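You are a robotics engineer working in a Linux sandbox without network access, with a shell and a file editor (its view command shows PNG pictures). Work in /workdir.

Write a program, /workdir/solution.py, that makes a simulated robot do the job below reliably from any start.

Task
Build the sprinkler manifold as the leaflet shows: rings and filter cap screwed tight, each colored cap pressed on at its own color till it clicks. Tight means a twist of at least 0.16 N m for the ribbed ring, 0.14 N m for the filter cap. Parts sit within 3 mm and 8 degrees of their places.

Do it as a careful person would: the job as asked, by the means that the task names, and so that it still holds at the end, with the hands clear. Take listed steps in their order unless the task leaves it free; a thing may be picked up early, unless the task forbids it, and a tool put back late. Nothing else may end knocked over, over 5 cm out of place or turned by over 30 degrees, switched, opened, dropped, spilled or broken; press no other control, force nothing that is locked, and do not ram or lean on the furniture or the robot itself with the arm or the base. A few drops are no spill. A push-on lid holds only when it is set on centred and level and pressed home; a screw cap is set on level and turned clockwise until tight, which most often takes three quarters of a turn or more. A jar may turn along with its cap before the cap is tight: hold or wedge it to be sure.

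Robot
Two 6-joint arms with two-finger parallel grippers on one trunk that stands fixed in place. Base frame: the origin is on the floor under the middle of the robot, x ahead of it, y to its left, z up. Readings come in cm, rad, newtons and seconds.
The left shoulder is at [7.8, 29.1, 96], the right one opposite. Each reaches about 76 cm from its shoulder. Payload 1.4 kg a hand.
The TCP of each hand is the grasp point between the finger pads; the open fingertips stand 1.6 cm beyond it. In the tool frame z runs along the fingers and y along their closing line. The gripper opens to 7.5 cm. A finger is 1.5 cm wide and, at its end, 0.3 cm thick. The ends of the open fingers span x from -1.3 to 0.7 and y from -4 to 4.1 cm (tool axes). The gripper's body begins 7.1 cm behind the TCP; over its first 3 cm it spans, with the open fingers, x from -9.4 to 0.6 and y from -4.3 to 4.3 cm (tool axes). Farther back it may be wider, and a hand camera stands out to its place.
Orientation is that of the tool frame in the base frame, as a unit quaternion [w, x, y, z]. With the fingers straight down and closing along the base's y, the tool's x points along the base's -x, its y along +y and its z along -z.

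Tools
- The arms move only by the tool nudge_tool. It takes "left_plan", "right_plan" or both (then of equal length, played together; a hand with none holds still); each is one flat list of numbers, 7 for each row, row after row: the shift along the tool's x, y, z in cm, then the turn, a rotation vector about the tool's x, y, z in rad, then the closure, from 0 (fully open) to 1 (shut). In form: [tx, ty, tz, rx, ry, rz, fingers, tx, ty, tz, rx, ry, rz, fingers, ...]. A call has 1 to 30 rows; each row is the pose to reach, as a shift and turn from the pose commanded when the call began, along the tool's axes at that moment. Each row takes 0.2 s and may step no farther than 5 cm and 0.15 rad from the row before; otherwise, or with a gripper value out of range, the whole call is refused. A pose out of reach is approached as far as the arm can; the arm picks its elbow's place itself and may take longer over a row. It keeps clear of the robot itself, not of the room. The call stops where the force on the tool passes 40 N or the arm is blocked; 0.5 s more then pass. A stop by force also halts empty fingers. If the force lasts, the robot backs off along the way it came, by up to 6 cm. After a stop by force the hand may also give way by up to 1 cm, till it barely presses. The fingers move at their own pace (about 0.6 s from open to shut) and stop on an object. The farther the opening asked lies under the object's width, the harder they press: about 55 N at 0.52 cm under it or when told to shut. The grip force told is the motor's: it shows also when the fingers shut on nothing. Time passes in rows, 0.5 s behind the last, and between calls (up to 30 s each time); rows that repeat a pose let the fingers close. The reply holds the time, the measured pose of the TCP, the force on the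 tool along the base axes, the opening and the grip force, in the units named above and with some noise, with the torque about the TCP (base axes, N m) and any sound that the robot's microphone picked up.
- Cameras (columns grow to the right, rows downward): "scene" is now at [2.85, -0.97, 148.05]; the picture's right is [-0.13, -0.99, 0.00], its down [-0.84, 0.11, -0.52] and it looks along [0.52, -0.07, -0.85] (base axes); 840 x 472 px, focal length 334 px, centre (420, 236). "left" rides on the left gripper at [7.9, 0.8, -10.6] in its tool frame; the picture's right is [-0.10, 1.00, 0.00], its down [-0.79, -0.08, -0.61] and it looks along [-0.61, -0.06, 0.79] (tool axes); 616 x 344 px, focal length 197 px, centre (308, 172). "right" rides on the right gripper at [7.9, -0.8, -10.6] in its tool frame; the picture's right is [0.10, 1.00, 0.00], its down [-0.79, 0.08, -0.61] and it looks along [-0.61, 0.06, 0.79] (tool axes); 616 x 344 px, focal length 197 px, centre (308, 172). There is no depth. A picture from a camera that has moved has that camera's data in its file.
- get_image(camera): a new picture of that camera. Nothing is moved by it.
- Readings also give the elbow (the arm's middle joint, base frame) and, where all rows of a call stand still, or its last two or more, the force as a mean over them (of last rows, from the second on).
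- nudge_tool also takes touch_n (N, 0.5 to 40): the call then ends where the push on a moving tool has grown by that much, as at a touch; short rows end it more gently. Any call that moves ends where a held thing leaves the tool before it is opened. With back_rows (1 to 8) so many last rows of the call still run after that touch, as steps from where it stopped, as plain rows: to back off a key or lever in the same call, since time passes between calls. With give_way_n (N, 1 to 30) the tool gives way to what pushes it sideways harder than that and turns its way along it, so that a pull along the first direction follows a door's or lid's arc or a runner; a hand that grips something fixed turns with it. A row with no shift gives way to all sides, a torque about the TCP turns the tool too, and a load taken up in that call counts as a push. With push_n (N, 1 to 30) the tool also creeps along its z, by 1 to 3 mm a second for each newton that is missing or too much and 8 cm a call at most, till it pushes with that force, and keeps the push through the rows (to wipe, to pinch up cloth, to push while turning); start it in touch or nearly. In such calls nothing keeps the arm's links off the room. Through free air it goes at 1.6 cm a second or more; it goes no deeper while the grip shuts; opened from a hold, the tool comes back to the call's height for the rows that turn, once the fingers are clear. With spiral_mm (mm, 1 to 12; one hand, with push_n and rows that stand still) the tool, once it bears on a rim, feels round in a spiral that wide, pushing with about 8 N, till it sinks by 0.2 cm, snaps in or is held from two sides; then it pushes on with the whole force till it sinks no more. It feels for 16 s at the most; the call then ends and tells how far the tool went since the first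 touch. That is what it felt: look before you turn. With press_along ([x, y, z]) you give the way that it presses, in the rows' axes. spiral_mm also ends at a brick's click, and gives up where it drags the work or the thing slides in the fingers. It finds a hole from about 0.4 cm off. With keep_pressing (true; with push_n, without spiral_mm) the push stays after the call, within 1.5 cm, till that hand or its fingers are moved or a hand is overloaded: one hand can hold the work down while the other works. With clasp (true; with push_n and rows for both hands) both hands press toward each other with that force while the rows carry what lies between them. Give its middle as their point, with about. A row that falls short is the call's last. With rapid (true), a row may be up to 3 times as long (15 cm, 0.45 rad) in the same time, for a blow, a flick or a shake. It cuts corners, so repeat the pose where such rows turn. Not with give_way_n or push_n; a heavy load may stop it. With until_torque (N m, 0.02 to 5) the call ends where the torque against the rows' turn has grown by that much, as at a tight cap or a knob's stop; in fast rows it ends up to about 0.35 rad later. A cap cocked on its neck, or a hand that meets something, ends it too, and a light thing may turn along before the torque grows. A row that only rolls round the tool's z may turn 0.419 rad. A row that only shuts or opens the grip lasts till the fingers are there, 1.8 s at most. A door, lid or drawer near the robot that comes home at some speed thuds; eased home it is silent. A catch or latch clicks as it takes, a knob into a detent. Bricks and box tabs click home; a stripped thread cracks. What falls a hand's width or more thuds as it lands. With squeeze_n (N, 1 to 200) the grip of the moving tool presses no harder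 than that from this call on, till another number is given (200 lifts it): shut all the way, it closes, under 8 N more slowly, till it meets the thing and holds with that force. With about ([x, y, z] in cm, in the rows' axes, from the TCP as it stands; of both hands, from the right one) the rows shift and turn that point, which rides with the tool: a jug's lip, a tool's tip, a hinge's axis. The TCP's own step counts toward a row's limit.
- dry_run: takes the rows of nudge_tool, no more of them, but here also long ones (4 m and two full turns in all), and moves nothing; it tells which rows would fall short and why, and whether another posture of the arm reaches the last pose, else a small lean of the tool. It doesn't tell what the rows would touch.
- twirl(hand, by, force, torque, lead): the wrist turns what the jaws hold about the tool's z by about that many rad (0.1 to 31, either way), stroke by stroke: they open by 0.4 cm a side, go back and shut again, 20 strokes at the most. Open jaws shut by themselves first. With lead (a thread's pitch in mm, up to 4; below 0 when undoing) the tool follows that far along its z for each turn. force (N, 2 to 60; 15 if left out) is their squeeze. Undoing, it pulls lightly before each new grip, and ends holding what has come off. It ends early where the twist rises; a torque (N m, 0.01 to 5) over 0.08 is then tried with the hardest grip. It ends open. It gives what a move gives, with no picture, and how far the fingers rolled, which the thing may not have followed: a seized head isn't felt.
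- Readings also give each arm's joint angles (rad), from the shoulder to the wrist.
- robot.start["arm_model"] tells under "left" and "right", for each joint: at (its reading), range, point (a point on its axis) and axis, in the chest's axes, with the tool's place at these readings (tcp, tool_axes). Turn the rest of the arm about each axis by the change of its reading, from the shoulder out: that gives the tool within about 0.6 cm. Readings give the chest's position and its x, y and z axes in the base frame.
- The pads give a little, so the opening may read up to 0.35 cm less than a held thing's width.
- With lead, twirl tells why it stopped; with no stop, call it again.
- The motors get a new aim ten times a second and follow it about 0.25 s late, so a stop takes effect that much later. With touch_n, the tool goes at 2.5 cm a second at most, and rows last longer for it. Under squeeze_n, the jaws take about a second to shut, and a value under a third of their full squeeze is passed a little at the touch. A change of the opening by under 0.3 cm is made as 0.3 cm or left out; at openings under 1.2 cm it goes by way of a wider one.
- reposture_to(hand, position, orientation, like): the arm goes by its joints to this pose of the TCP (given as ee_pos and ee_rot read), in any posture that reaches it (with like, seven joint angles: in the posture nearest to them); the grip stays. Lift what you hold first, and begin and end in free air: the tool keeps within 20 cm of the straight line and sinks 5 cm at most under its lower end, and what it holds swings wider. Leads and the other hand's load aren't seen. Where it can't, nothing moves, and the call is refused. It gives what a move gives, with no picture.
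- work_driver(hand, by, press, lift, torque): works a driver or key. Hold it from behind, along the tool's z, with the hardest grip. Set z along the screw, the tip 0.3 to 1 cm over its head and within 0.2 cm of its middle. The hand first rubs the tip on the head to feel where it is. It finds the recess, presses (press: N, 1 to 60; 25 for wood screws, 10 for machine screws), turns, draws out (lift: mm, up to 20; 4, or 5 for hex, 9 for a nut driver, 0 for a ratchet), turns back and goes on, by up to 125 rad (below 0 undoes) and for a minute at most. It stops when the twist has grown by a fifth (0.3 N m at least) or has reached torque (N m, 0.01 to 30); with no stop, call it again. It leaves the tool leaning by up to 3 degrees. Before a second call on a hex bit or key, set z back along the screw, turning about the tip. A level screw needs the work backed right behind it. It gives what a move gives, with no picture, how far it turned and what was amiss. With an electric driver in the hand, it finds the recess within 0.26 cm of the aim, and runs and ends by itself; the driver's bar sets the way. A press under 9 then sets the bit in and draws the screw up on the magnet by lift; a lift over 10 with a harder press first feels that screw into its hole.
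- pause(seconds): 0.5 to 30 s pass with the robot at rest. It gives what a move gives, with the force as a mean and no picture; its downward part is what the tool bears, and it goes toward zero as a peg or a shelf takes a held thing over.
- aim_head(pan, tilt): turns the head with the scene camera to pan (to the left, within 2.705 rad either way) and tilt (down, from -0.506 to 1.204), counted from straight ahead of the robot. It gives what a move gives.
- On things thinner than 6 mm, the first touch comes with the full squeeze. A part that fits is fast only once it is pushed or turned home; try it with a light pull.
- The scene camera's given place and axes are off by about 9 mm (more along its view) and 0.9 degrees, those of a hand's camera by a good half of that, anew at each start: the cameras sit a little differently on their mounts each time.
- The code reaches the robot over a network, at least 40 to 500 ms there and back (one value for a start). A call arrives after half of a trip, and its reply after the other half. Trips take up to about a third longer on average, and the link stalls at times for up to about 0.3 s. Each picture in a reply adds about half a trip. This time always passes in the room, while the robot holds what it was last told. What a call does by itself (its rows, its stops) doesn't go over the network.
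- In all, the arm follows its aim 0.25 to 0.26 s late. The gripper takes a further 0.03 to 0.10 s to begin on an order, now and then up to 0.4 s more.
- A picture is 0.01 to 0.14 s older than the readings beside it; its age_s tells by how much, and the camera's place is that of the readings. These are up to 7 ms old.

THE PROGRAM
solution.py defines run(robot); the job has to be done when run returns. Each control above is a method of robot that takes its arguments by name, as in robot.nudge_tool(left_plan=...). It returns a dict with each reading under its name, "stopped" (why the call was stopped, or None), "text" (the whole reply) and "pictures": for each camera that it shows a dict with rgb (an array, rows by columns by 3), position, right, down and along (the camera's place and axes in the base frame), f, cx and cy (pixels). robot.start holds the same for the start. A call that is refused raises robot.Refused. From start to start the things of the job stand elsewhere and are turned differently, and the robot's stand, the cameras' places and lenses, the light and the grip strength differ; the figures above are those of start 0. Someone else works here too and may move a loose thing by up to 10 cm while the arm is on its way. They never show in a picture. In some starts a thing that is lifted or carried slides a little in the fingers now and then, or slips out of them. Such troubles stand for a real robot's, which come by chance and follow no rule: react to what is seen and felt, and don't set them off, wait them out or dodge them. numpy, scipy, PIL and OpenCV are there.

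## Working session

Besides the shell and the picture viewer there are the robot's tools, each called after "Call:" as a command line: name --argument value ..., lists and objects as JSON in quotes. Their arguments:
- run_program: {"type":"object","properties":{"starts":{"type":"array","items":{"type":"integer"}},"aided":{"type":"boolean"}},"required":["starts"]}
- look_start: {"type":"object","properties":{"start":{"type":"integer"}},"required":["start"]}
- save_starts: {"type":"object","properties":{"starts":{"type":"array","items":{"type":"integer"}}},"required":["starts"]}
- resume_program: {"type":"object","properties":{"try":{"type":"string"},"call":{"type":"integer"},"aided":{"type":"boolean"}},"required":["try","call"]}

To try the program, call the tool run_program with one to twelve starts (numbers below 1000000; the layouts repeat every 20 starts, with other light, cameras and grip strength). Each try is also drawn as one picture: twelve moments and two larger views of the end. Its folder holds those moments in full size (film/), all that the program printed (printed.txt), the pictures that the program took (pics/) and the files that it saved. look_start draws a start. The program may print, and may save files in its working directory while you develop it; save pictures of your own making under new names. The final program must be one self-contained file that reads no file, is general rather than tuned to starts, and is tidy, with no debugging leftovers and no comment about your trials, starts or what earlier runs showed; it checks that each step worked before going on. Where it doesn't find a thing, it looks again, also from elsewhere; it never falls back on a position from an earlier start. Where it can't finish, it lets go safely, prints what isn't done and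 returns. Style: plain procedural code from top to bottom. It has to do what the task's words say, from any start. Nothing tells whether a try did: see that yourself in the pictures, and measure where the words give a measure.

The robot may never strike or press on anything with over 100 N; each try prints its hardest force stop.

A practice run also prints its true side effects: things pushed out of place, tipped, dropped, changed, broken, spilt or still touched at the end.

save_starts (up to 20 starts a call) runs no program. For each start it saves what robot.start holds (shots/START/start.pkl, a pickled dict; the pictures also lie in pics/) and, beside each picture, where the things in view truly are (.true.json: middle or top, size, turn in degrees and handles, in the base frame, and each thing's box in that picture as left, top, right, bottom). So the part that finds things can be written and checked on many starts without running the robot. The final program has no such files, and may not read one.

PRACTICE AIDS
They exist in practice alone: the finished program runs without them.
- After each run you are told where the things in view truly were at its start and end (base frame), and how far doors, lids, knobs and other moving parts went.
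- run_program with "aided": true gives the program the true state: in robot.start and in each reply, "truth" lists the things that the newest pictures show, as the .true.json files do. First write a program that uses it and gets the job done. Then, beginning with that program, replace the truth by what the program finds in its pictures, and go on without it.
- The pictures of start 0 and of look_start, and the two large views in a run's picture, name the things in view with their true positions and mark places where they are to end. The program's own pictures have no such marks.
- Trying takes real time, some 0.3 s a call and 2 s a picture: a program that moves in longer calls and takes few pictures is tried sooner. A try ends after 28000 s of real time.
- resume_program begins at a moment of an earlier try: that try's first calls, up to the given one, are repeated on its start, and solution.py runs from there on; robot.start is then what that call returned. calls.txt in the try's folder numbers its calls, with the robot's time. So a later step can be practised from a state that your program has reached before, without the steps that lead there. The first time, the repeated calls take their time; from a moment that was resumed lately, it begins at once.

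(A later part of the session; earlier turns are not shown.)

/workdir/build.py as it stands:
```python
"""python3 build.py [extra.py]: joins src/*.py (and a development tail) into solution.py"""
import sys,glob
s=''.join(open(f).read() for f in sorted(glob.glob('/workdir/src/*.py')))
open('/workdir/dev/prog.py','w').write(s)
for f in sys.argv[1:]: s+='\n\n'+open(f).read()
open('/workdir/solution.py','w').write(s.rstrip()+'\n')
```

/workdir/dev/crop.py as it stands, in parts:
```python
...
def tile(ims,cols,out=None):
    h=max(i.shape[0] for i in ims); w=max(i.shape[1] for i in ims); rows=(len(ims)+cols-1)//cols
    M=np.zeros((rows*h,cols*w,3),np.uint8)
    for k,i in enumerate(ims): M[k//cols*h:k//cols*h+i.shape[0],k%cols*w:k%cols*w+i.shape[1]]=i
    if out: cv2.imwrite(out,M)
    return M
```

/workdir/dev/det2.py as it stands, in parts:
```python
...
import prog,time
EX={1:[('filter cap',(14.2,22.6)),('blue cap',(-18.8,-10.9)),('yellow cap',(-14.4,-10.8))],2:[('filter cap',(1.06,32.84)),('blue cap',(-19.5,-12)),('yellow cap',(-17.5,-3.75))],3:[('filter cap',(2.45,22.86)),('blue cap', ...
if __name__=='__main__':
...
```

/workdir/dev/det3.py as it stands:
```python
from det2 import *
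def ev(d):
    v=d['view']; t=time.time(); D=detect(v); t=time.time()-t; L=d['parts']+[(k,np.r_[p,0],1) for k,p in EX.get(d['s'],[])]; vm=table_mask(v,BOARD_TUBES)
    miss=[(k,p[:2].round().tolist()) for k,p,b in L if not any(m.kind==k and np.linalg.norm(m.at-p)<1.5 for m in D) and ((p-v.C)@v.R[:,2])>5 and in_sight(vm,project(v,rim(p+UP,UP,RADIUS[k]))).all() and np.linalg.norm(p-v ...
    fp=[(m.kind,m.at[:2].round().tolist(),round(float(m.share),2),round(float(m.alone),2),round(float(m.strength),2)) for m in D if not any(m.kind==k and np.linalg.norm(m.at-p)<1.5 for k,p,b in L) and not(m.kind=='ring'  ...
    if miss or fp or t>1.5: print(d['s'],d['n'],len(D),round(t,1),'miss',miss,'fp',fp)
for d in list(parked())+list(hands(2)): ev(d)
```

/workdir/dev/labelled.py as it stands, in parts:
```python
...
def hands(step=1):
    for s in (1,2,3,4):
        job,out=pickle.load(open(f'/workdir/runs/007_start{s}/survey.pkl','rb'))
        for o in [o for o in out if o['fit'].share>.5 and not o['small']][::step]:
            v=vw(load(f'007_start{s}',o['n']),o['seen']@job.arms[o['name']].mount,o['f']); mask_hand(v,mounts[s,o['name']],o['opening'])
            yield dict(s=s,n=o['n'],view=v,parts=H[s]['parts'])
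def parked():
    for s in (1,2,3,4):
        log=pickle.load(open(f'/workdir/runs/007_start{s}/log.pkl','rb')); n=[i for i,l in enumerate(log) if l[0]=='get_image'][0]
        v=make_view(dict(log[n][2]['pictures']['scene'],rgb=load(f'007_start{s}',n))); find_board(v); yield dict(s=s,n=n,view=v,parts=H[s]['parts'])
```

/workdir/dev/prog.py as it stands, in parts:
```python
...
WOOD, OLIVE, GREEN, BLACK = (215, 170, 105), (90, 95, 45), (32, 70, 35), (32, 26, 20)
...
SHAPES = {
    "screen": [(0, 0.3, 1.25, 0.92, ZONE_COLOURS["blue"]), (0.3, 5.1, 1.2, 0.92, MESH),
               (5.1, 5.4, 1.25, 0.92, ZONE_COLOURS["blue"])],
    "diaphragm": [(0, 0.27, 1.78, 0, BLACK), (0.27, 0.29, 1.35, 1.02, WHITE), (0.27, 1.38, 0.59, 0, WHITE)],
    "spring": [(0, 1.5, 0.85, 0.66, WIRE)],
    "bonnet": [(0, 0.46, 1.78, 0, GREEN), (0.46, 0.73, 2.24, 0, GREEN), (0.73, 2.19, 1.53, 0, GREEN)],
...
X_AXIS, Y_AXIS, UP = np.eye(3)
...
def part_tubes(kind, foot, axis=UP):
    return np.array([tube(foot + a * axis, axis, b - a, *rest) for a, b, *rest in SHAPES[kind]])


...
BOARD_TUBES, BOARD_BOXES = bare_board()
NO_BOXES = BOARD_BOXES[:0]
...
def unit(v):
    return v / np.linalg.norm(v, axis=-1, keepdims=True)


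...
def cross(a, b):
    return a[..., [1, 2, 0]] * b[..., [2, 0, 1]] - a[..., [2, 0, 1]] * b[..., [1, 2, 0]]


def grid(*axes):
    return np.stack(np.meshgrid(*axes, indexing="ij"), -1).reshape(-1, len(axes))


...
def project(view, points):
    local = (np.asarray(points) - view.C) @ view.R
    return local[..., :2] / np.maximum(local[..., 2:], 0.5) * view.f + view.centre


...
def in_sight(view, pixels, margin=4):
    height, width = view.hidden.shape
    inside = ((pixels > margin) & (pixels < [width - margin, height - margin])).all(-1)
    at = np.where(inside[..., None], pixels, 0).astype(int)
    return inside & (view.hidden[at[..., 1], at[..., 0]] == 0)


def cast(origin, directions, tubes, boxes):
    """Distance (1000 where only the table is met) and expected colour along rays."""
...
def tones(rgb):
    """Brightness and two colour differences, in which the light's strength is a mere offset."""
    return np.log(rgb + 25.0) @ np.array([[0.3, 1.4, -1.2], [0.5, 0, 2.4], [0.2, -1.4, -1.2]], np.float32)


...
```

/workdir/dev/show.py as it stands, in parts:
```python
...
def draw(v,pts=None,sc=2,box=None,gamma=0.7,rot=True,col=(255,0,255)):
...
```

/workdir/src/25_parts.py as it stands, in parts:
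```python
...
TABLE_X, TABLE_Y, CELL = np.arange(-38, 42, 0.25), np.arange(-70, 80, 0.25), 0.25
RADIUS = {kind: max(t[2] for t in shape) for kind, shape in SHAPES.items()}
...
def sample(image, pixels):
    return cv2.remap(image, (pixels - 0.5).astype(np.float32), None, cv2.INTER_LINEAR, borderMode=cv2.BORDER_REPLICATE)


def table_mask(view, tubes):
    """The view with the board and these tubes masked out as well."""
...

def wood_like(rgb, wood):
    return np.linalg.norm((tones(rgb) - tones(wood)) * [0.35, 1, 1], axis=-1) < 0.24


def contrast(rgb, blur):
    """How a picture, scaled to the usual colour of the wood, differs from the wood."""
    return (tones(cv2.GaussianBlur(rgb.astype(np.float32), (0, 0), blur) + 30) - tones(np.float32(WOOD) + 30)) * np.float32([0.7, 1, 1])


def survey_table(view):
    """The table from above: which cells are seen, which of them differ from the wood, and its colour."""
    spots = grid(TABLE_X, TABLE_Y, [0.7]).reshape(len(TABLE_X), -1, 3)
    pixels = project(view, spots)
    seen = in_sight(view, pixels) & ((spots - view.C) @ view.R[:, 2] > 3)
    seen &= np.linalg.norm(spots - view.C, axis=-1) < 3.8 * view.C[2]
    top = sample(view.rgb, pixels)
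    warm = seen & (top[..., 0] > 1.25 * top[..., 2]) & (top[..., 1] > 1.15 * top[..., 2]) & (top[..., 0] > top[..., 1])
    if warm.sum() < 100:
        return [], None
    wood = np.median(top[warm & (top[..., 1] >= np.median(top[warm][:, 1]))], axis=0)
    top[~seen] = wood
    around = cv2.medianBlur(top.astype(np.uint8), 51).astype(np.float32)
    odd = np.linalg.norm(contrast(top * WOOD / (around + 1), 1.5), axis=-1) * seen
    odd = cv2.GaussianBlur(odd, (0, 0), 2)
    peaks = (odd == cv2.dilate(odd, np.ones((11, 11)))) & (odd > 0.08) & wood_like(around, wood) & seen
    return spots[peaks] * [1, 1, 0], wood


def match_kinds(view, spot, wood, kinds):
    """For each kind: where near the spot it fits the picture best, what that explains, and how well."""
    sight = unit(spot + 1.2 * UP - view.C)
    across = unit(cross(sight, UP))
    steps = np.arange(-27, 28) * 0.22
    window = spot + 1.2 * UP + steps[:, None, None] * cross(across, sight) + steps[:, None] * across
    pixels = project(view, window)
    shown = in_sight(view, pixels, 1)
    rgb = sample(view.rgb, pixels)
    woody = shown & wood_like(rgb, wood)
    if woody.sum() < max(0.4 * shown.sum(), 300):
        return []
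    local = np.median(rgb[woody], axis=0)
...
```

View /workdir/pics/m1.png

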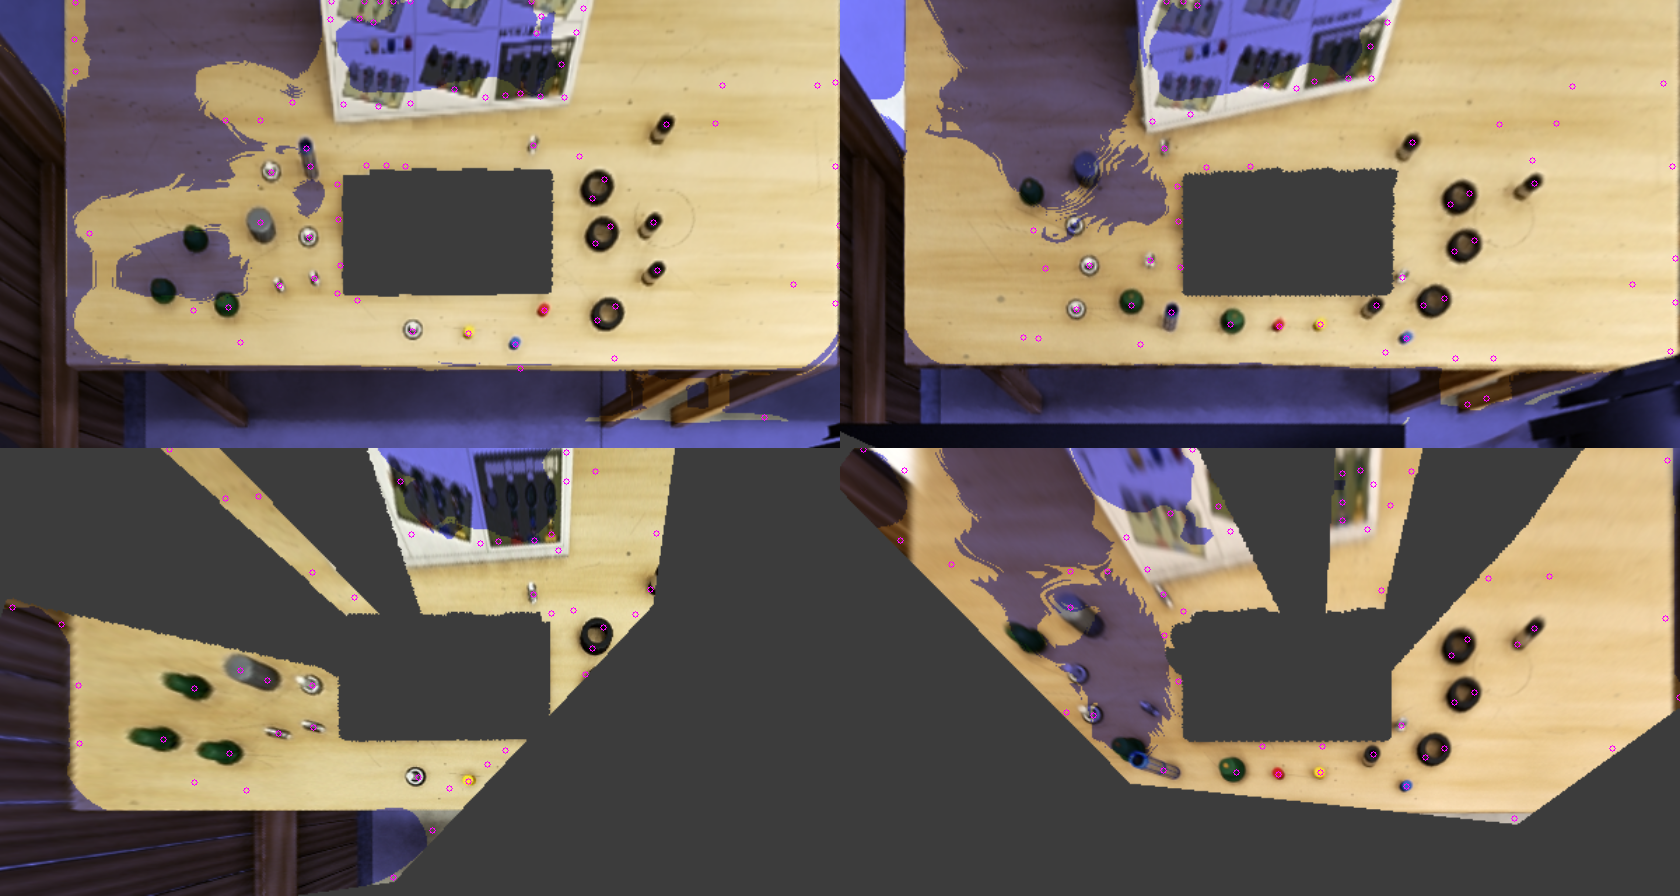

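```bash
cd /workdir; python3 - <<'E'
s=open('src/25_parts.py').read()
i=s.index("def wood_like")
s=s[:i]+'''def wood_like(rgb, wood):
    light, warmth, green = np.moveaxis(tones(rgb) - tones(wood), -1, 0)
    return (light > -0.7) & (np.abs(warmth + np.clip(light, -0.25, 0.1)) < 0.3) & (np.abs(green) < 0.22)


def contrast(rgb, blur):
    """How a picture, scaled to the usual colour of the wood, differs from the wood."""
    blurred = cv2.GaussianBlur(rgb.astype(np.float32), (0, 0), blur)
    return (tones(blurred + 30) - tones(np.float32(WOOD) + 30)) * np.float32([0.7, 1, 1])


def survey_table(view):
    """The table from above: the places that differ from the wood around, its colour, and the bare cells."""
    cells = grid(TABLE_X, TABLE_Y, [0.7]).reshape(len(TABLE_X), -1, 3)
    pixels = project(view, cells)
    seen = in_sight(view, pixels) & ((cells - view.C) @ view.R[:, 2] > 3)
    seen &= np.linalg.norm(cells - view.C, axis=-1) < 3.8 * view.C[2]
    top = sample(view.rgb, pixels)
    warm = seen & (top[..., 0] > top[..., 1]) & (top[..., 1] > 1.18 * top[..., 2]) & (top[..., 1] > 90)
    wood = np.median(top[warm], axis=0) if warm.any() else np.float32(WOOD)
    bare = seen & wood_like(top, wood)
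    around = cv2.GaussianBlur(np.dstack([top, seen + top[..., 0] * 0]) * bare[..., None], (0, 0), 12)
    on_table = seen & (around[..., 3] > 0.45 * cv2.GaussianBlur(np.float32(seen), (0, 0), 12))
    scaled = np.where(seen[..., None], top * WOOD * around[..., 3:] / (around[..., :3] + 0.01), WOOD)
    odd = cv2.GaussianBlur(np.linalg.norm(contrast(scaled, 1.5), axis=-1) * seen, (0, 0), 2)
    peaks = (odd == cv2.dilate(odd, np.ones((11, 11)))) & (odd > 0.1) & on_table
    return cells[peaks] * [1, 1, 0], wood, bare


def match_kinds(view, spot, wood, kinds):
    """For each kind: where near the spot it fits the picture best, what that explains, and how well."""
    sight = unit(spot + 1.2 * UP - view.C)
    across = unit(cross(sight, UP))
    steps = np.arange(-32, 33) * 0.22
    window = spot + 1.2 * UP + steps[:, None, None] * cross(across, sight) + steps[:, None] * across
    pixels = project(view, window)
    shown, rgb = in_sight(view, pixels, 1), sample(view.rgb, pixels)
    woody = shown & wood_like(rgb, wood)
    woody[:10] = woody[-10:] = woody[:, :10] = woody[:, -10:] = False
    if woody.sum() < 250:
        return []
    wood = np.median(rgb[woody], axis=0)
    woody = shown & wood_like(rgb, wood)
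    seen = contrast(np.where(shown[..., None], rgb, wood) * WOOD / wood, 1.0) * shown[..., None]
    blur = np.hypot(1.0, 0.6 / np.linalg.norm(pixels[32, 33] - pixels[32, 32]))
    directions, found = unit(window[12:-12, 12:-12].reshape(-1, 3) - view.C), []
    for kind in kinds:
        distance, expected = cast(view.C, directions, part_tubes(kind, spot), NO_BOXES)
        expected = contrast(expected.reshape(41, 41, 3), blur)
        energy = (expected ** 2).sum(-1)
        in_view = cv2.matchTemplate(np.float32(shown), energy, cv2.TM_CCORR) + 1e-3
        agreement = cv2.matchTemplate(seen, expected, cv2.TM_CCORR)
        strength = np.clip(agreement / in_view, 0.7, 1.4)
        gain = np.where(in_view > 0.45 * energy.sum(), 2 * strength * agreement - strength ** 2 * in_view, -1)
        i, j = np.unravel_index(gain.argmax(), gain.shape)
        near, wider = (cv2.dilate(np.uint8(distance < 1e3).reshape(41, 41), np.ones((k, k))) > 0 for k in (5, 9))
        there = np.s_[i:i + 41, j:j + 41]
        ray = window[i + 20, j + 20] - view.C
        found.append(SimpleNamespace(
            kind=kind, at=(view.C + ray * (1.2 - view.C[2]) / ray[2]) * [1, 1, 0], gain=gain[i, j],
            share=gain[i, j] / ((seen[there][near] ** 2).sum() + 0.5), strength=agreement[i, j] / in_view[i, j],
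            alone=woody[there][wider & ~near].sum() / (shown[there][wider & ~near].sum() + 1), whole=in_view[i, j] / energy.sum()))
    return found


def detect(view, tubes, near=None, within=1e3):
    """The loose parts that this view shows on the table; the plainest are masked out first."""
    view = table_mask(view, tubes)
    spots, wood, _ = survey_table(view)
    spots = [spot for spot in spots if near is None or np.linalg.norm(spot - near) < within]
    found = []
    for least in (0.75, 0.45):
        matches = [max(match_kinds(view, spot, wood, SHAPES), key=lambda m: m.gain, default=None) for spot in spots]
        spots = [spot for spot, match in zip(spots, matches) if match and match.share > 0.1]
        matches = [m for m in matches if m and m.share > least and m.alone > 0.5 and m.strength > 0.55]
        for match in sorted(matches, key=lambda m: -m.gain):
            if all(np.linalg.norm(match.at - other.at) > RADIUS[match.kind] + RADIUS[other.kind] - 0.4 for other in found):
                found.append(match)
                view = table_mask(view, part_tubes(match.kind, match.at))
        spots = [spot for spot in spots if in_sight(view, project(view, spot + 0.7 * UP))]
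    return sorted(found, key=lambda m: -m.share * m.whole)


'''
open('src/25_parts.py','w').write(s)
E
python3 build.py; cd dev; sed -i 's/(14.2,22.6)/(17.7,23)/' det2.py; sed -i 's/D=detect(v)/D=detect(v,BOARD_TUBES)/; s/t>1.5/t>2.5/; s/list(hands(2))/list(hands(4))/' det3.py; time python3 det3.py
```

```text
1 3 18 0.6 miss [('spring', [5.0, 26.0]), ('yellow cap', [-14.0, -11.0])] fp []
2 3 19 0.7 miss [('spring', [16.0, -15.0])] fp []
3 3 18 1.1 miss [('spring', [-17.0, 0.0]), ('spring', [-20.0, -15.0])] fp []
4 3 18 0.6 miss [('spring', [15.0, 22.0]), ('spring', [-8.0, -20.0])] fp []
1 5 14 0.8 miss [('spring', [5.0, 26.0]), ('spring', [14.0, 10.0])] fp [('coil', [-0.0, 72.0], 0.56, 0.82, 0.68), ('spring', [3.0, 89.0], 0.55, 0.86, 0.64)]
1 13 8 0.3 miss [] fp [('spring', [1.0, 23.0], 0.64, 0.97, 0.72)]
1 21 7 0.6 miss [('spring', [5.0, 26.0]), ('spring', [14.0, 10.0])] fp []
1 29 10 0.8 miss [] fp [('coil', [-24.0, 35.0], 0.49, 0.62, 0.67), ('screen', [-8.0, 73.0], 0.57, 0.83, 0.63), ('screen', [-44.0, 69.0], 0.47, 0.55, 0.94)]
1 45 18 0.9 miss [('spring', [5.0, 26.0])] fp [('spring', [4.0, 86.0], 0.61, 0.81, 0.95), ('coil', [3.0, 74.0], 0.56, 0.72, 0.73), ('coil', [14.0, 78.0], 0.5, 0.6, 0.74), ('coil', [-3.0, 74.0], 0.49, 0.82, 0.7), ('ring', [-25.0, 21.0], 0.48, 0.51, 0.62)]
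1 57 14 0.8 miss [('spring', [5.0, 26.0])] fp [('coil', [3.0, -20.0], 0.76, 0.85, 0.95)]
1 65 14 0.7 miss [('spring', [5.0, 26.0])] fp []
1 73 12 0.5 miss [('spring', [5.0, 26.0]), ('spring', [14.0, 10.0])] fp []
2 5 10 0.6 miss [('spring', [16.0, -15.0])] fp [('coil', [-4.0, 75.0], 0.52, 0.71, 0.68)]
2 13 13 0.7 miss [('diaphragm', [-0.0, 25.0]), ('spring', [16.0, -15.0])] fp [('coil', [1.0, 74.0], 0.62, 0.84, 0.76), ('screen', [-10.0, 78.0], 0.54, 0.58, 0.58), ('coil', [-4.0, 75.0], 0.53, 0.79, 0.72), ('coil', [7.0, 73.0], 0.49, 0.82, 0.6)]
2 21 12 0.8 miss [('spring', [16.0, -15.0])] fp [('coil', [39.0, 71.0], 0.56, 0.85, 0.87)]
2 29 7 0.6 miss [('spring', [16.0, -15.0])] fp []
2 45 14 0.8 miss [('spring', [16.0, -15.0])] fp [('spring', [-16.0, 5.0], 0.68, 0.98, 0.66), ('coil', [25.0, 71.0], 0.45, 0.89, 0.71)]
2 56 9 0.6 miss [] fp [('coil', [1.0, -25.0], 0.8, 0.99, 0.77), ('diaphragm', [22.0, -72.0], 0.53, 0.84, 0.85)]
2 64 9 0.4 miss [('spring', [16.0, -15.0])] fp []
3 5 13 0.5 miss [] fp [('coil', [4.0, -36.0], 0.7, 0.99, 0.65)]
3 57 10 0.6 miss [('spring', [-20.0, -15.0])] fp []
3 65 11 0.6 miss [('spring', [-20.0, -15.0]), ('coil', [7.0, -30.0]), ('yellow cap', [-19.0, -10.0])] fp [('screen', [44.0, 28.0], 0.46, 0.58, 0.63)]
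3 73 9 0.4 miss [('spring', [-20.0, -15.0])] fp [('spring', [5.0, 21.0], 0.56, 0.98, 0.66)]
4 5 14 0.7 miss [('spring', [-8.0, -20.0])] fp [('coil', [-11.0, -25.0], 0.71, 0.97, 0.87), ('coil', [-15.0, 9.0], 0.49, 0.99, 0.63)]
4 13 10 0.4 miss [] fp [('coil', [6.0, -27.0], 0.7, 0.99, 0.83)]
4 21 15 1.2 miss [('spring', [15.0, 22.0]), ('spring', [-8.0, -20.0])] fp [('coil', [-15.0, 10.0], 0.59, 0.96, 0.81)]
4 29 15 1.0 miss [('bonnet', [-12.0, 28.0]), ('spring', [15.0, 22.0]), ('spring', [-8.0, -20.0])] fp []
4 45 15 0.7 miss [('spring', [15.0, 22.0]), ('spring', [-8.0, -20.0])] fp [('screen', [-15.0, 22.0], 0.73, 0.92, 1.27)]
4 57 6 0.3 miss [('spring', [-8.0, -20.0])] fp [('coil', [-12.0, -20.0], 0.76, 0.83, 1.31)]
4 65 11 0.6 miss [('spring', [15.0, 22.0]), ('spring', [-8.0, -20.0])] fp []
4 73 8 0.3 miss [] fp [('spring', [-16.0, 18.0], 0.77, 0.97, 1.42)]
real	0m24.974s
user	0m24.666s
sys	0m0.464s
```

```bash
cd /workdir/dev; cat > det5.py <<'E'
from det2 import *
ims=[]
for d in list(parked())+[h for h in hands() if (h['s'],h['n']) in((2,5),(2,21),(4,29),(3,57),(1,5))]:
    v=table_mask(d['view'],BOARD_TUBES); spots,wood,_=survey_table(v); D=detect(d['view'],BOARD_TUBES)
    for k,p,b in d['parts']+[(k,np.r_[p,0],1) for k,p in EX.get(d['s'],[])]:
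        if k in('spring','yellow cap') and not any(m.kind==k and np.linalg.norm(m.at-p)<1.5 for m in D) and in_sight(v,project(v,p+UP)) and (p-v.C)@v.R[:,2]>5:
            M=match_kinds(v,p,wood,SHAPES); m=[m for m in M if m.kind==k][0]; b=max(M,key=lambda m:m.gain)
            print(d['s'],d['n'],k,p[:2].round(),'cand',np.linalg.norm(spots-p,axis=1).min().round(1),np.r_[m.share,m.strength,m.alone,m.gain,m.at-p],b.kind,round(b.share,2))
            u=project(v,p+.7*UP); ims.append(draw(v,None,5,(u[0]-16,u[1]-16,u[0]+16,u[1]+16),1,False))
tile(ims,8,'/workdir/pics/m1.png')
E
python3 det5.py
```

```text
1 3 spring [ 5. 26.] cand 2.2 [ 0.51  3.35  0.4  83.28 -1.38 -1.75  0.  ] diaphragm 0.77
1 3 yellow cap [-14. -11.] cand 1.5 [ 0.95  0.95  0.99 40.66 -0.09 -1.35  0.  ] blue cap 0.8
2 3 spring [ 16. -15.] cand 0.2 [0.78 0.68 0.99 5.51 0.   0.   0.  ] spring 0.78
3 3 spring [-17.   0.] cand 0.1 [0.75 1.25 0.99 9.62 0.   0.   0.  ] spring 0.75
3 3 spring [-20. -15.] cand 0.2 [ 0.85  1.12  0.99 10.79  0.    0.    0.  ] ring 0.37
4 3 spring [15. 22.] cand 0.3 [ 0.83  0.98  0.91 11.83  0.3  -0.02  0.  ] filter cap 0.43
4 3 spring [ -8. -20.] cand 0.2 [0.67 0.63 0.99 4.79 0.16 0.15 0.  ] spring 0.67
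1 5 spring [ 5. 26.] cand 2.5 [ 0.52  3.24  0.38 85.05 -0.58  2.06  0.  ] screen 0.89
1 5 spring [14. 10.] cand 0.3 [0.74 0.69 0.99 5.75 0.   0.   0.  ] spring 0.74
2 5 spring [ 16. -15.] cand 0.4 [0.74 0.8  0.99 8.18 0.   0.   0.  ] screen 0.33
2 21 spring [ 16. -15.] cand 0.2 [0.77 0.83 0.99 8.64 0.08 0.21 0.  ] screen 0.26
3 57 spring [-20. -15.] cand 0.6 [ 0.73  1.11  0.99 15.48  0.   -0.    0.  ] screen 0.5
4 29 spring [15. 22.] cand 0.6 [ 0.37  1.12  0.02 14.34  6.19  1.55  0.  ] filter cap 0.48
4 29 spring [ -8. -20.] cand 0.3 [0.74 0.87 0.99 9.11 0.12 0.19 0.  ] spring 0.74
```

View /workdir/pics/m1.png

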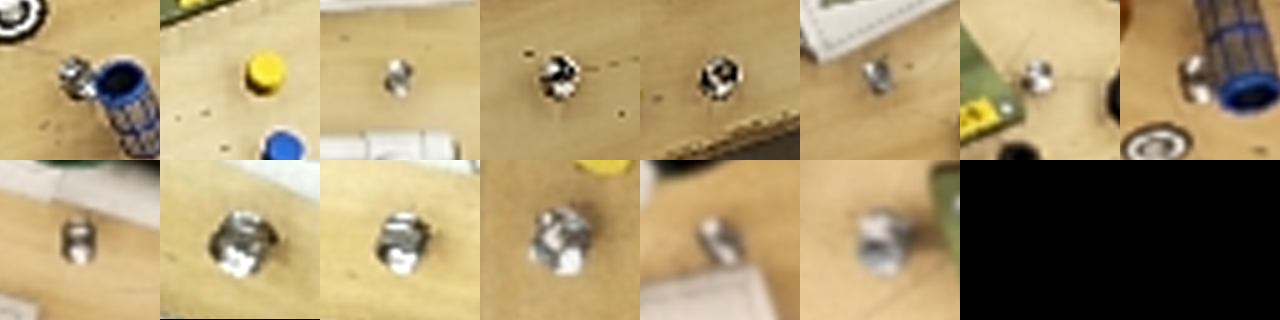

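```bash
cd /workdir; python3 - <<'E'
s=open('src/25_parts.py').read()
s=s.replace('''        gain = np.where(in_view > 0.45 * energy.sum(), 2 * strength * agreement - strength ** 2 * in_view, -1)
        i, j = np.unravel_index(gain.argmax(), gain.shape)
        near, wider = (cv2.dilate(np.uint8(distance < 1e3).reshape(41, 41), np.ones((k, k))) > 0 for k in (5, 9))
''','''        near, wider = (cv2.dilate(np.uint8(distance < 1e3).reshape(41, 41), np.ones((k, k))) > 0 for k in (5, 9))
        covers_spot = near[34:9:-1, 32:7:-1]
        gain = np.where(covers_spot & (in_view > 0.45 * energy.sum()), 2 * strength * agreement - strength ** 2 * in_view, -1)
        i, j = np.unravel_index(gain.argmax(), gain.shape)
''').replace("near[34:9:-1, 32:7:-1]","near[32:7:-1, 32:7:-1]")
i=s.index("def detect(")
s=s[:i]+'''def detect(view, tubes, near=np.zeros(3), within=1e3):
    """The loose parts that this view shows on the table; the plainest are masked out first."""
    view, found = table_mask(view, tubes), []
    for least in (0.75, 0.45):
        spots, wood, _ = survey_table(view)
        matches = [match for spot in spots if np.linalg.norm(spot - near) < within
                   for match in match_kinds(view, spot, wood, SHAPES)
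                   if match.share > least and match.alone > 0.5 and 0.5 < match.strength < 2]
        for match in sorted(matches, key=lambda m: -m.gain * m.share):
            if all(np.linalg.norm(match.at - other.at) > RADIUS[match.kind] + RADIUS[other.kind] - 0.4 for other in found):
                found.append(match)
                view = table_mask(view, part_tubes(match.kind, match.at))
    return sorted(found, key=lambda m: -m.share * m.whole)


'''
open('src/25_parts.py','w').write(s)
E
python3 build.py; cd dev; sed -i 's/(-14.4,-10.8)/(-14.5,-12.1)/' det2.py; sed -i 's/ and not(m.kind==.ring. and m.share>.7)/ and m.at[1]<60&/' det3.py; time python3 det3.py
```

```text
1 3 20 0.7 miss [('spring', [5.0, 26.0])] fp [('diaphragm', [4.0, 24.0], 0.76, 0.73, 1.7)]
2 3 20 0.8 miss [('spring', [-8.0, 24.0])] fp [('blue cap', [16.0, 25.0], 0.88, 0.74, 1.07)]
3 3 20 1.3 miss [('spring', [-17.0, 0.0])] fp [('blue cap', [17.0, 14.0], 0.79, 0.7, 1.14)]
4 3 20 0.7 miss [('spring', [-8.0, -20.0])] fp [('blue cap', [-14.0, 21.0], 0.79, 0.62, 1.05)]
1 5 17 0.9 miss [('spring', [5.0, 26.0]), ('spring', [14.0, 10.0])] fp [('blue cap', [4.0, 28.0], 0.8, 0.56, 1.13)]
1 13 9 0.4 miss [] fp [('coil', [-5.0, -21.0], 0.78, 0.98, 0.88), ('spring', [22.0, -2.0], 0.56, 0.86, 0.63)]
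1 21 9 0.7 miss [('spring', [14.0, 10.0])] fp [('spring', [21.0, -31.0], 0.57, 0.86, 0.72)]
1 29 12 0.9 miss [] fp [('coil', [-24.0, 22.0], 0.54, 0.59, 0.55)]
1 45 17 0.9 miss [('spring', [5.0, 26.0])] fp [('blue cap', [3.0, 32.0], 0.83, 0.73, 1.08), ('coil', [-24.0, 20.0], 0.54, 0.57, 0.79)]
1 57 15 0.9 miss [('spring', [5.0, 26.0])] fp [('coil', [3.0, -20.0], 0.76, 0.85, 0.95)]
1 65 15 0.8 miss [('spring', [5.0, 26.0])] fp [('spring', [21.0, -31.0], 0.55, 0.92, 0.61)]
1 73 12 0.6 miss [('spring', [5.0, 26.0]), ('spring', [14.0, 10.0])] fp []
2 5 12 0.7 miss [] fp [('blue cap', [17.0, 30.0], 0.84, 0.65, 1.09)]
2 21 14 0.9 miss [] fp [('blue cap', [17.0, 30.0], 0.84, 0.59, 1.19), ('blue cap', [13.0, 26.0], 0.76, 0.54, 0.74)]
2 29 12 0.6 miss [] fp [('blue cap', [18.0, 32.0], 0.8, 0.57, 1.19), ('spring', [21.0, 20.0], 0.55, 0.94, 0.77)]
2 45 15 0.9 miss [('spring', [16.0, -15.0])] fp [('blue cap', [20.0, 32.0], 0.8, 0.63, 1.09), ('spring', [-16.0, 5.0], 0.68, 0.98, 0.66)]
2 56 10 0.7 miss [] fp [('coil', [1.0, -25.0], 0.8, 0.99, 0.77), ('diaphragm', [23.0, 19.0], 0.49, 0.54, 0.67), ('diaphragm', [22.0, -72.0], 0.53, 0.84, 0.85)]
2 64 12 0.6 miss [] fp [('blue cap', [19.0, 26.0], 0.77, 0.62, 1.23), ('spring', [24.0, -17.0], 0.56, 0.6, 0.74)]
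3 5 17 0.6 miss [] fp [('blue cap', [19.0, 17.0], 0.84, 0.52, 1.27), ('screen', [-24.0, 24.0], 0.63, 0.87, 0.65), ('coil', [4.0, -36.0], 0.7, 0.99, 0.65), ('filter cap', [-25.0, 27.0], 0.57, 0.55, 0.84), ('diaphragm', [6.0, -39.0], 0.54, 0.99, 0.87)]
3 13 15 0.5 miss [] fp [('blue cap', [19.0, 18.0], 0.79, 0.57, 0.87)]
3 29 11 0.6 miss [] fp [('screen', [44.0, 31.0], 0.48, 0.55, 0.61), ('coil', [7.0, 42.0], 0.46, 0.95, 0.6)]
3 65 14 0.6 miss [] fp [('coil', [-2.0, -21.0], 0.83, 0.94, 1.02)]
3 73 10 0.4 miss [] fp [('spring', [5.0, 21.0], 0.55, 0.98, 0.65)]
4 5 16 0.8 miss [('spring', [15.0, 22.0])] fp [('coil', [-11.0, -25.0], 0.71, 0.97, 0.87), ('diaphragm', [-15.0, 25.0], 0.8, 0.71, 1.5), ('coil', [-15.0, 9.0], 0.49, 0.99, 0.63)]
4 13 11 0.5 miss [] fp [('coil', [6.0, -27.0], 0.7, 0.99, 0.83), ('diaphragm', [7.0, -30.0], 0.68, 0.96, 1.43)]
4 21 15 1.3 miss [('spring', [15.0, 22.0]), ('spring', [-8.0, -20.0])] fp [('coil', [-15.0, 10.0], 0.59, 0.96, 0.81)]
4 29 16 1.1 miss [('bonnet', [-12.0, 28.0]), ('spring', [15.0, 22.0]), ('spring', [-8.0, -20.0])] fp [('spring', [-24.0, -40.0], 0.6, 0.53, 0.74)]
4 45 16 0.8 miss [('spring', [15.0, 22.0]), ('spring', [-8.0, -20.0])] fp [('screen', [-15.0, 22.0], 0.73, 0.92, 1.27), ('filter cap', [-14.0, 26.0], 0.71, 0.83, 1.55)]
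4 57 7 0.4 miss [('spring', [-8.0, -20.0])] fp [('coil', [-12.0, -20.0], 0.76, 0.83, 1.31)]
4 65 11 0.7 miss [('spring', [15.0, 22.0]), ('spring', [-8.0, -20.0])] fp []
4 73 8 0.4 miss [] fp [('spring', [-16.0, 18.0], 0.77, 0.97, 1.43)]
real	0m28.125s
user	0m27.603s
sys	0m0.692s
```

```bash
cd /workdir; ls; ls src dev exp runs; wc -l src/*; cat src/10_model.py
```

```text
build.py
dev
exp
mm.py
pics
runs
shots
solution.py
src
start0
dev:
__pycache__
an1.py
an2.py
an3.py
an4.py
an5.py
ba.py
ba0.py
ba1.pkl
ba2.pkl
ba3.pkl
board.py
colfit.py
crop.py
det1.py
det2.py
det3.py
det4.py
det5.py
ex.py
fing.pkl
fing.py
harness.py
heads.pkl
kcal.py
kin.py
labelled.py
plot.py
prog.py
sheet.py
show.py
vis.py

exp:
osc.py
survey.py

runs:
002_start0
003_start0
003_start1
003_start2
004_start0
005_start0
006_start0
007_start1
007_start2
007_start3
007_start4
008_start2
009_start2

src:
10_model.py
20_vision.py
25_parts.py
30_arm.py
  141 src/10_model.py
  209 src/20_vision.py
  110 src/25_parts.py
  166 src/30_arm.py
  626 total
"""Builds the sprinkler manifold in the order of its leaflet.

All places are in the board's frame (cm): the origin is on the table under the middle of the
plate, x points from the labels to the white pipe, y towards the filter, z up.
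"""
from types import SimpleNamespace

import cv2
import numpy as np
from scipy.optimize import least_squares
from scipy.spatial.transform import Rotation

cv2.setNumThreads(1)

# ---------------------------------------------------------------- what the things look like

WOOD, OLIVE, GREEN, BLACK = (215, 170, 105), (90, 95, 45), (32, 70, 35), (32, 26, 20)
WHITE, BRASS, GREY, TAN = (235, 220, 198), (190, 120, 30), (112, 105, 94), (200, 146, 86)
STEEL, SHINE, WIRE, MESH = (150, 135, 110), (225, 220, 210), (190, 162, 138), (135, 113, 108)
ZONE_COLOURS = {"red": (170, 35, 25), "blue": (50, 75, 125), "yellow": (210, 162, 35)}

# A loose part is a stack of tubes: foot, top, outer radius, inner radius, colour.
SHAPES = {
    "screen": [(0, 0.3, 1.25, 0.92, ZONE_COLOURS["blue"]), (0.3, 5.1, 1.2, 0.92, MESH),
               (5.1, 5.4, 1.25, 0.92, ZONE_COLOURS["blue"])],
    "diaphragm": [(0, 0.27, 1.78, 0, BLACK), (0.27, 0.29, 1.35, 1.02, WHITE), (0.27, 1.38, 0.59, 0, WHITE)],
    "spring": [(0, 1.5, 0.85, 0.66, WIRE)],
    "bonnet": [(0, 0.46, 1.78, 0, GREEN), (0.46, 0.73, 2.24, 0, GREEN), (0.73, 2.19, 1.53, 0, GREEN)],
    "filter cap": [(0, 2.74, 2.26, 0, GREY)],
    "ring": [(0, 1.1, 2.73, 2.35, BLACK), (1.1, 1.35, 2.73, 1.7, BLACK)],
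    "coil": [(0, 0.76, 1.33, 0.57, BLACK), (0.76, 2.02, 1.33, 0.57, TAN), (2.02, 2.8, 1.33, 0.57, BLACK)],
    **{name + " cap": [(0, 1.19, 0.94, 0, rgb)] for name, rgb in ZONE_COLOURS.items()},
}
COUNTS = {kind: 3 if kind in ("diaphragm", "spring", "bonnet", "ring", "coil") else 1 for kind in SHAPES}

VALVE_Y = (4.31, -4.39, -13.09)
CUP_X, STEM_X, FILTER_Y = 1.6, -4.4, 13.31
PLATE_TOP, CUP_FLOOR, CUP_TOP, STEM_FOOT, STEM_TOP = 1.1, 5.08, 5.99, 4.67, 8.59
X_AXIS, Y_AXIS, UP = np.eye(3)


def tube(base, axis, length, radius, hole, rgb):
    return [*base, *axis, length, radius, hole, *rgb]


def post(x, y, foot, top, radius, hole, rgb):
    return tube((x, y, foot), UP, top - foot, radius, hole, rgb)


def part_tubes(kind, foot, axis=UP):
    return np.array([tube(foot + a * axis, axis, b - a, *rest) for a, b, *rest in SHAPES[kind]])


def bare_board():
    """The board as tubes and as boxes (low corner, high corner, colour)."""
    pipe_x, pipe_z = 7.39, 2.68
    tubes = [post(CUP_X, FILTER_Y, PLATE_TOP, 6.03, 1.78, 1.35, BLACK),
             post(CUP_X, FILTER_Y, PLATE_TOP, PLATE_TOP + 0.1, 1.35, 0, BLACK),
             tube((pipe_x, -16.65, pipe_z), Y_AXIS, FILTER_Y + 16.65, 1.24, 0, WHITE),
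             tube((pipe_x, -16.66, pipe_z), Y_AXIS, 1.6, 1.51, 0, WHITE),
             tube((3.1, FILTER_Y, pipe_z), X_AXIS, pipe_x - 3.1, 1.24, 0, WHITE),
             tube((CUP_X, 14.8, pipe_z), Y_AXIS, 2.02, 1.05, 0, BLACK),
             tube((CUP_X, 16.82, pipe_z), Y_AXIS, 1.18, 1.3, 0, BRASS)]
    boxes = [[-9.88, -18.1, 0, 9.88, 18.1, PLATE_TOP, *OLIVE]]
    for y, rgb in zip(VALVE_Y, ZONE_COLOURS.values()):
        boxes.append([-9.61, y - 3.03, PLATE_TOP, -7.74, y + 3.03, PLATE_TOP + 0.02, *rgb])
        tubes += [post(CUP_X, y, PLATE_TOP, CUP_FLOOR, 2.01, 0, GREEN),
                  post(CUP_X, y, CUP_FLOOR, CUP_TOP, 2.31, 1.89, GREEN),
                  post(CUP_X, y, CUP_FLOOR, CUP_FLOOR + 0.01, 0.68, 0, BLACK),
                  post(STEM_X, y, pipe_z, STEM_FOOT, 1.24, 0, GREEN),
                  post(STEM_X, y, STEM_FOOT, STEM_TOP - 0.08, 0.49, 0, STEEL),
                  post(STEM_X, y, STEM_TOP - 0.08, STEM_TOP, 0.43, 0, SHINE),
                  tube((-6.27, y, pipe_z), X_AXIS, 10.88, 1.37, 0, GREEN),
                  tube((-7.43, y, pipe_z), X_AXIS, 1.16, 0.95, 0, BRASS),
                  tube((pipe_x, y - 1.7, pipe_z), Y_AXIS, 3.4, 1.51, 0, WHITE),
                  tube((4.61, y, pipe_z), X_AXIS, pipe_x - 4.61, 1.51, 0, WHITE)]
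    return np.array(tubes), np.array(boxes)


BOARD_TUBES, BOARD_BOXES = bare_board()
NO_BOXES = BOARD_BOXES[:0]

# A finger's sections along the tool's z: z, lowest x, highest x, thickness.
FINGER = np.array([(1.6, -0.43, 0.69, 0.24), (0.35, -1.58, 0.71, 0.45), (-1.2, -2.57, 0.74, 0.71),
                   (-5.0, -5.2, 0.81, 2.22), (-6.3, -7.5, 0.81, 2.3)])
FULL_OPENING = 7.5


# ---------------------------------------------------------------- small geometry

inv = np.linalg.inv


def unit(v):
    return v / np.linalg.norm(v, axis=-1, keepdims=True)


def turn(vectors):
    return Rotation.from_rotvec(vectors).as_matrix()


def turn_of(matrices):
    return Rotation.from_matrix(matrices).as_rotvec()


def spin(axis, angles):
    return turn(np.multiply.outer(angles, axis))


def cross(a, b):
    return a[..., [1, 2, 0]] * b[..., [2, 0, 1]] - a[..., [2, 0, 1]] * b[..., [1, 2, 0]]


def grid(*axes):
    return np.stack(np.meshgrid(*axes, indexing="ij"), -1).reshape(-1, len(axes))


def pose_of(position, rotation=np.eye(3)):
    position = np.asarray(position, float)
    pose = np.zeros(np.broadcast_shapes(position.shape[:-1], rotation.shape[:-2]) + (4, 4))
    pose[..., :3, :3], pose[..., :3, 3], pose[..., 3, 3] = rotation, position, 1
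    return pose


def motion_pose(motion):
    return pose_of(motion[..., :3], turn(motion[..., 3:]))


def motion_between(a, b):
    """The shift and turn, along the outer axes, that lead from pose a to pose b."""
    return np.concatenate([b[..., :3, 3] - a[..., :3, 3], turn_of(b[..., :3, :3] @ a[..., :3, :3].swapaxes(-1, -2))], -1)


def moved(pose, motion):
    return pose_of(pose[..., :3, 3] + motion[..., :3], turn(motion[..., 3:]) @ pose[..., :3, :3])


def placed(pose, points):
    return points @ pose[..., :3, :3].swapaxes(-1, -2) + (pose[..., None, :3, 3] if pose.ndim > 2 else pose[:3, 3])
```

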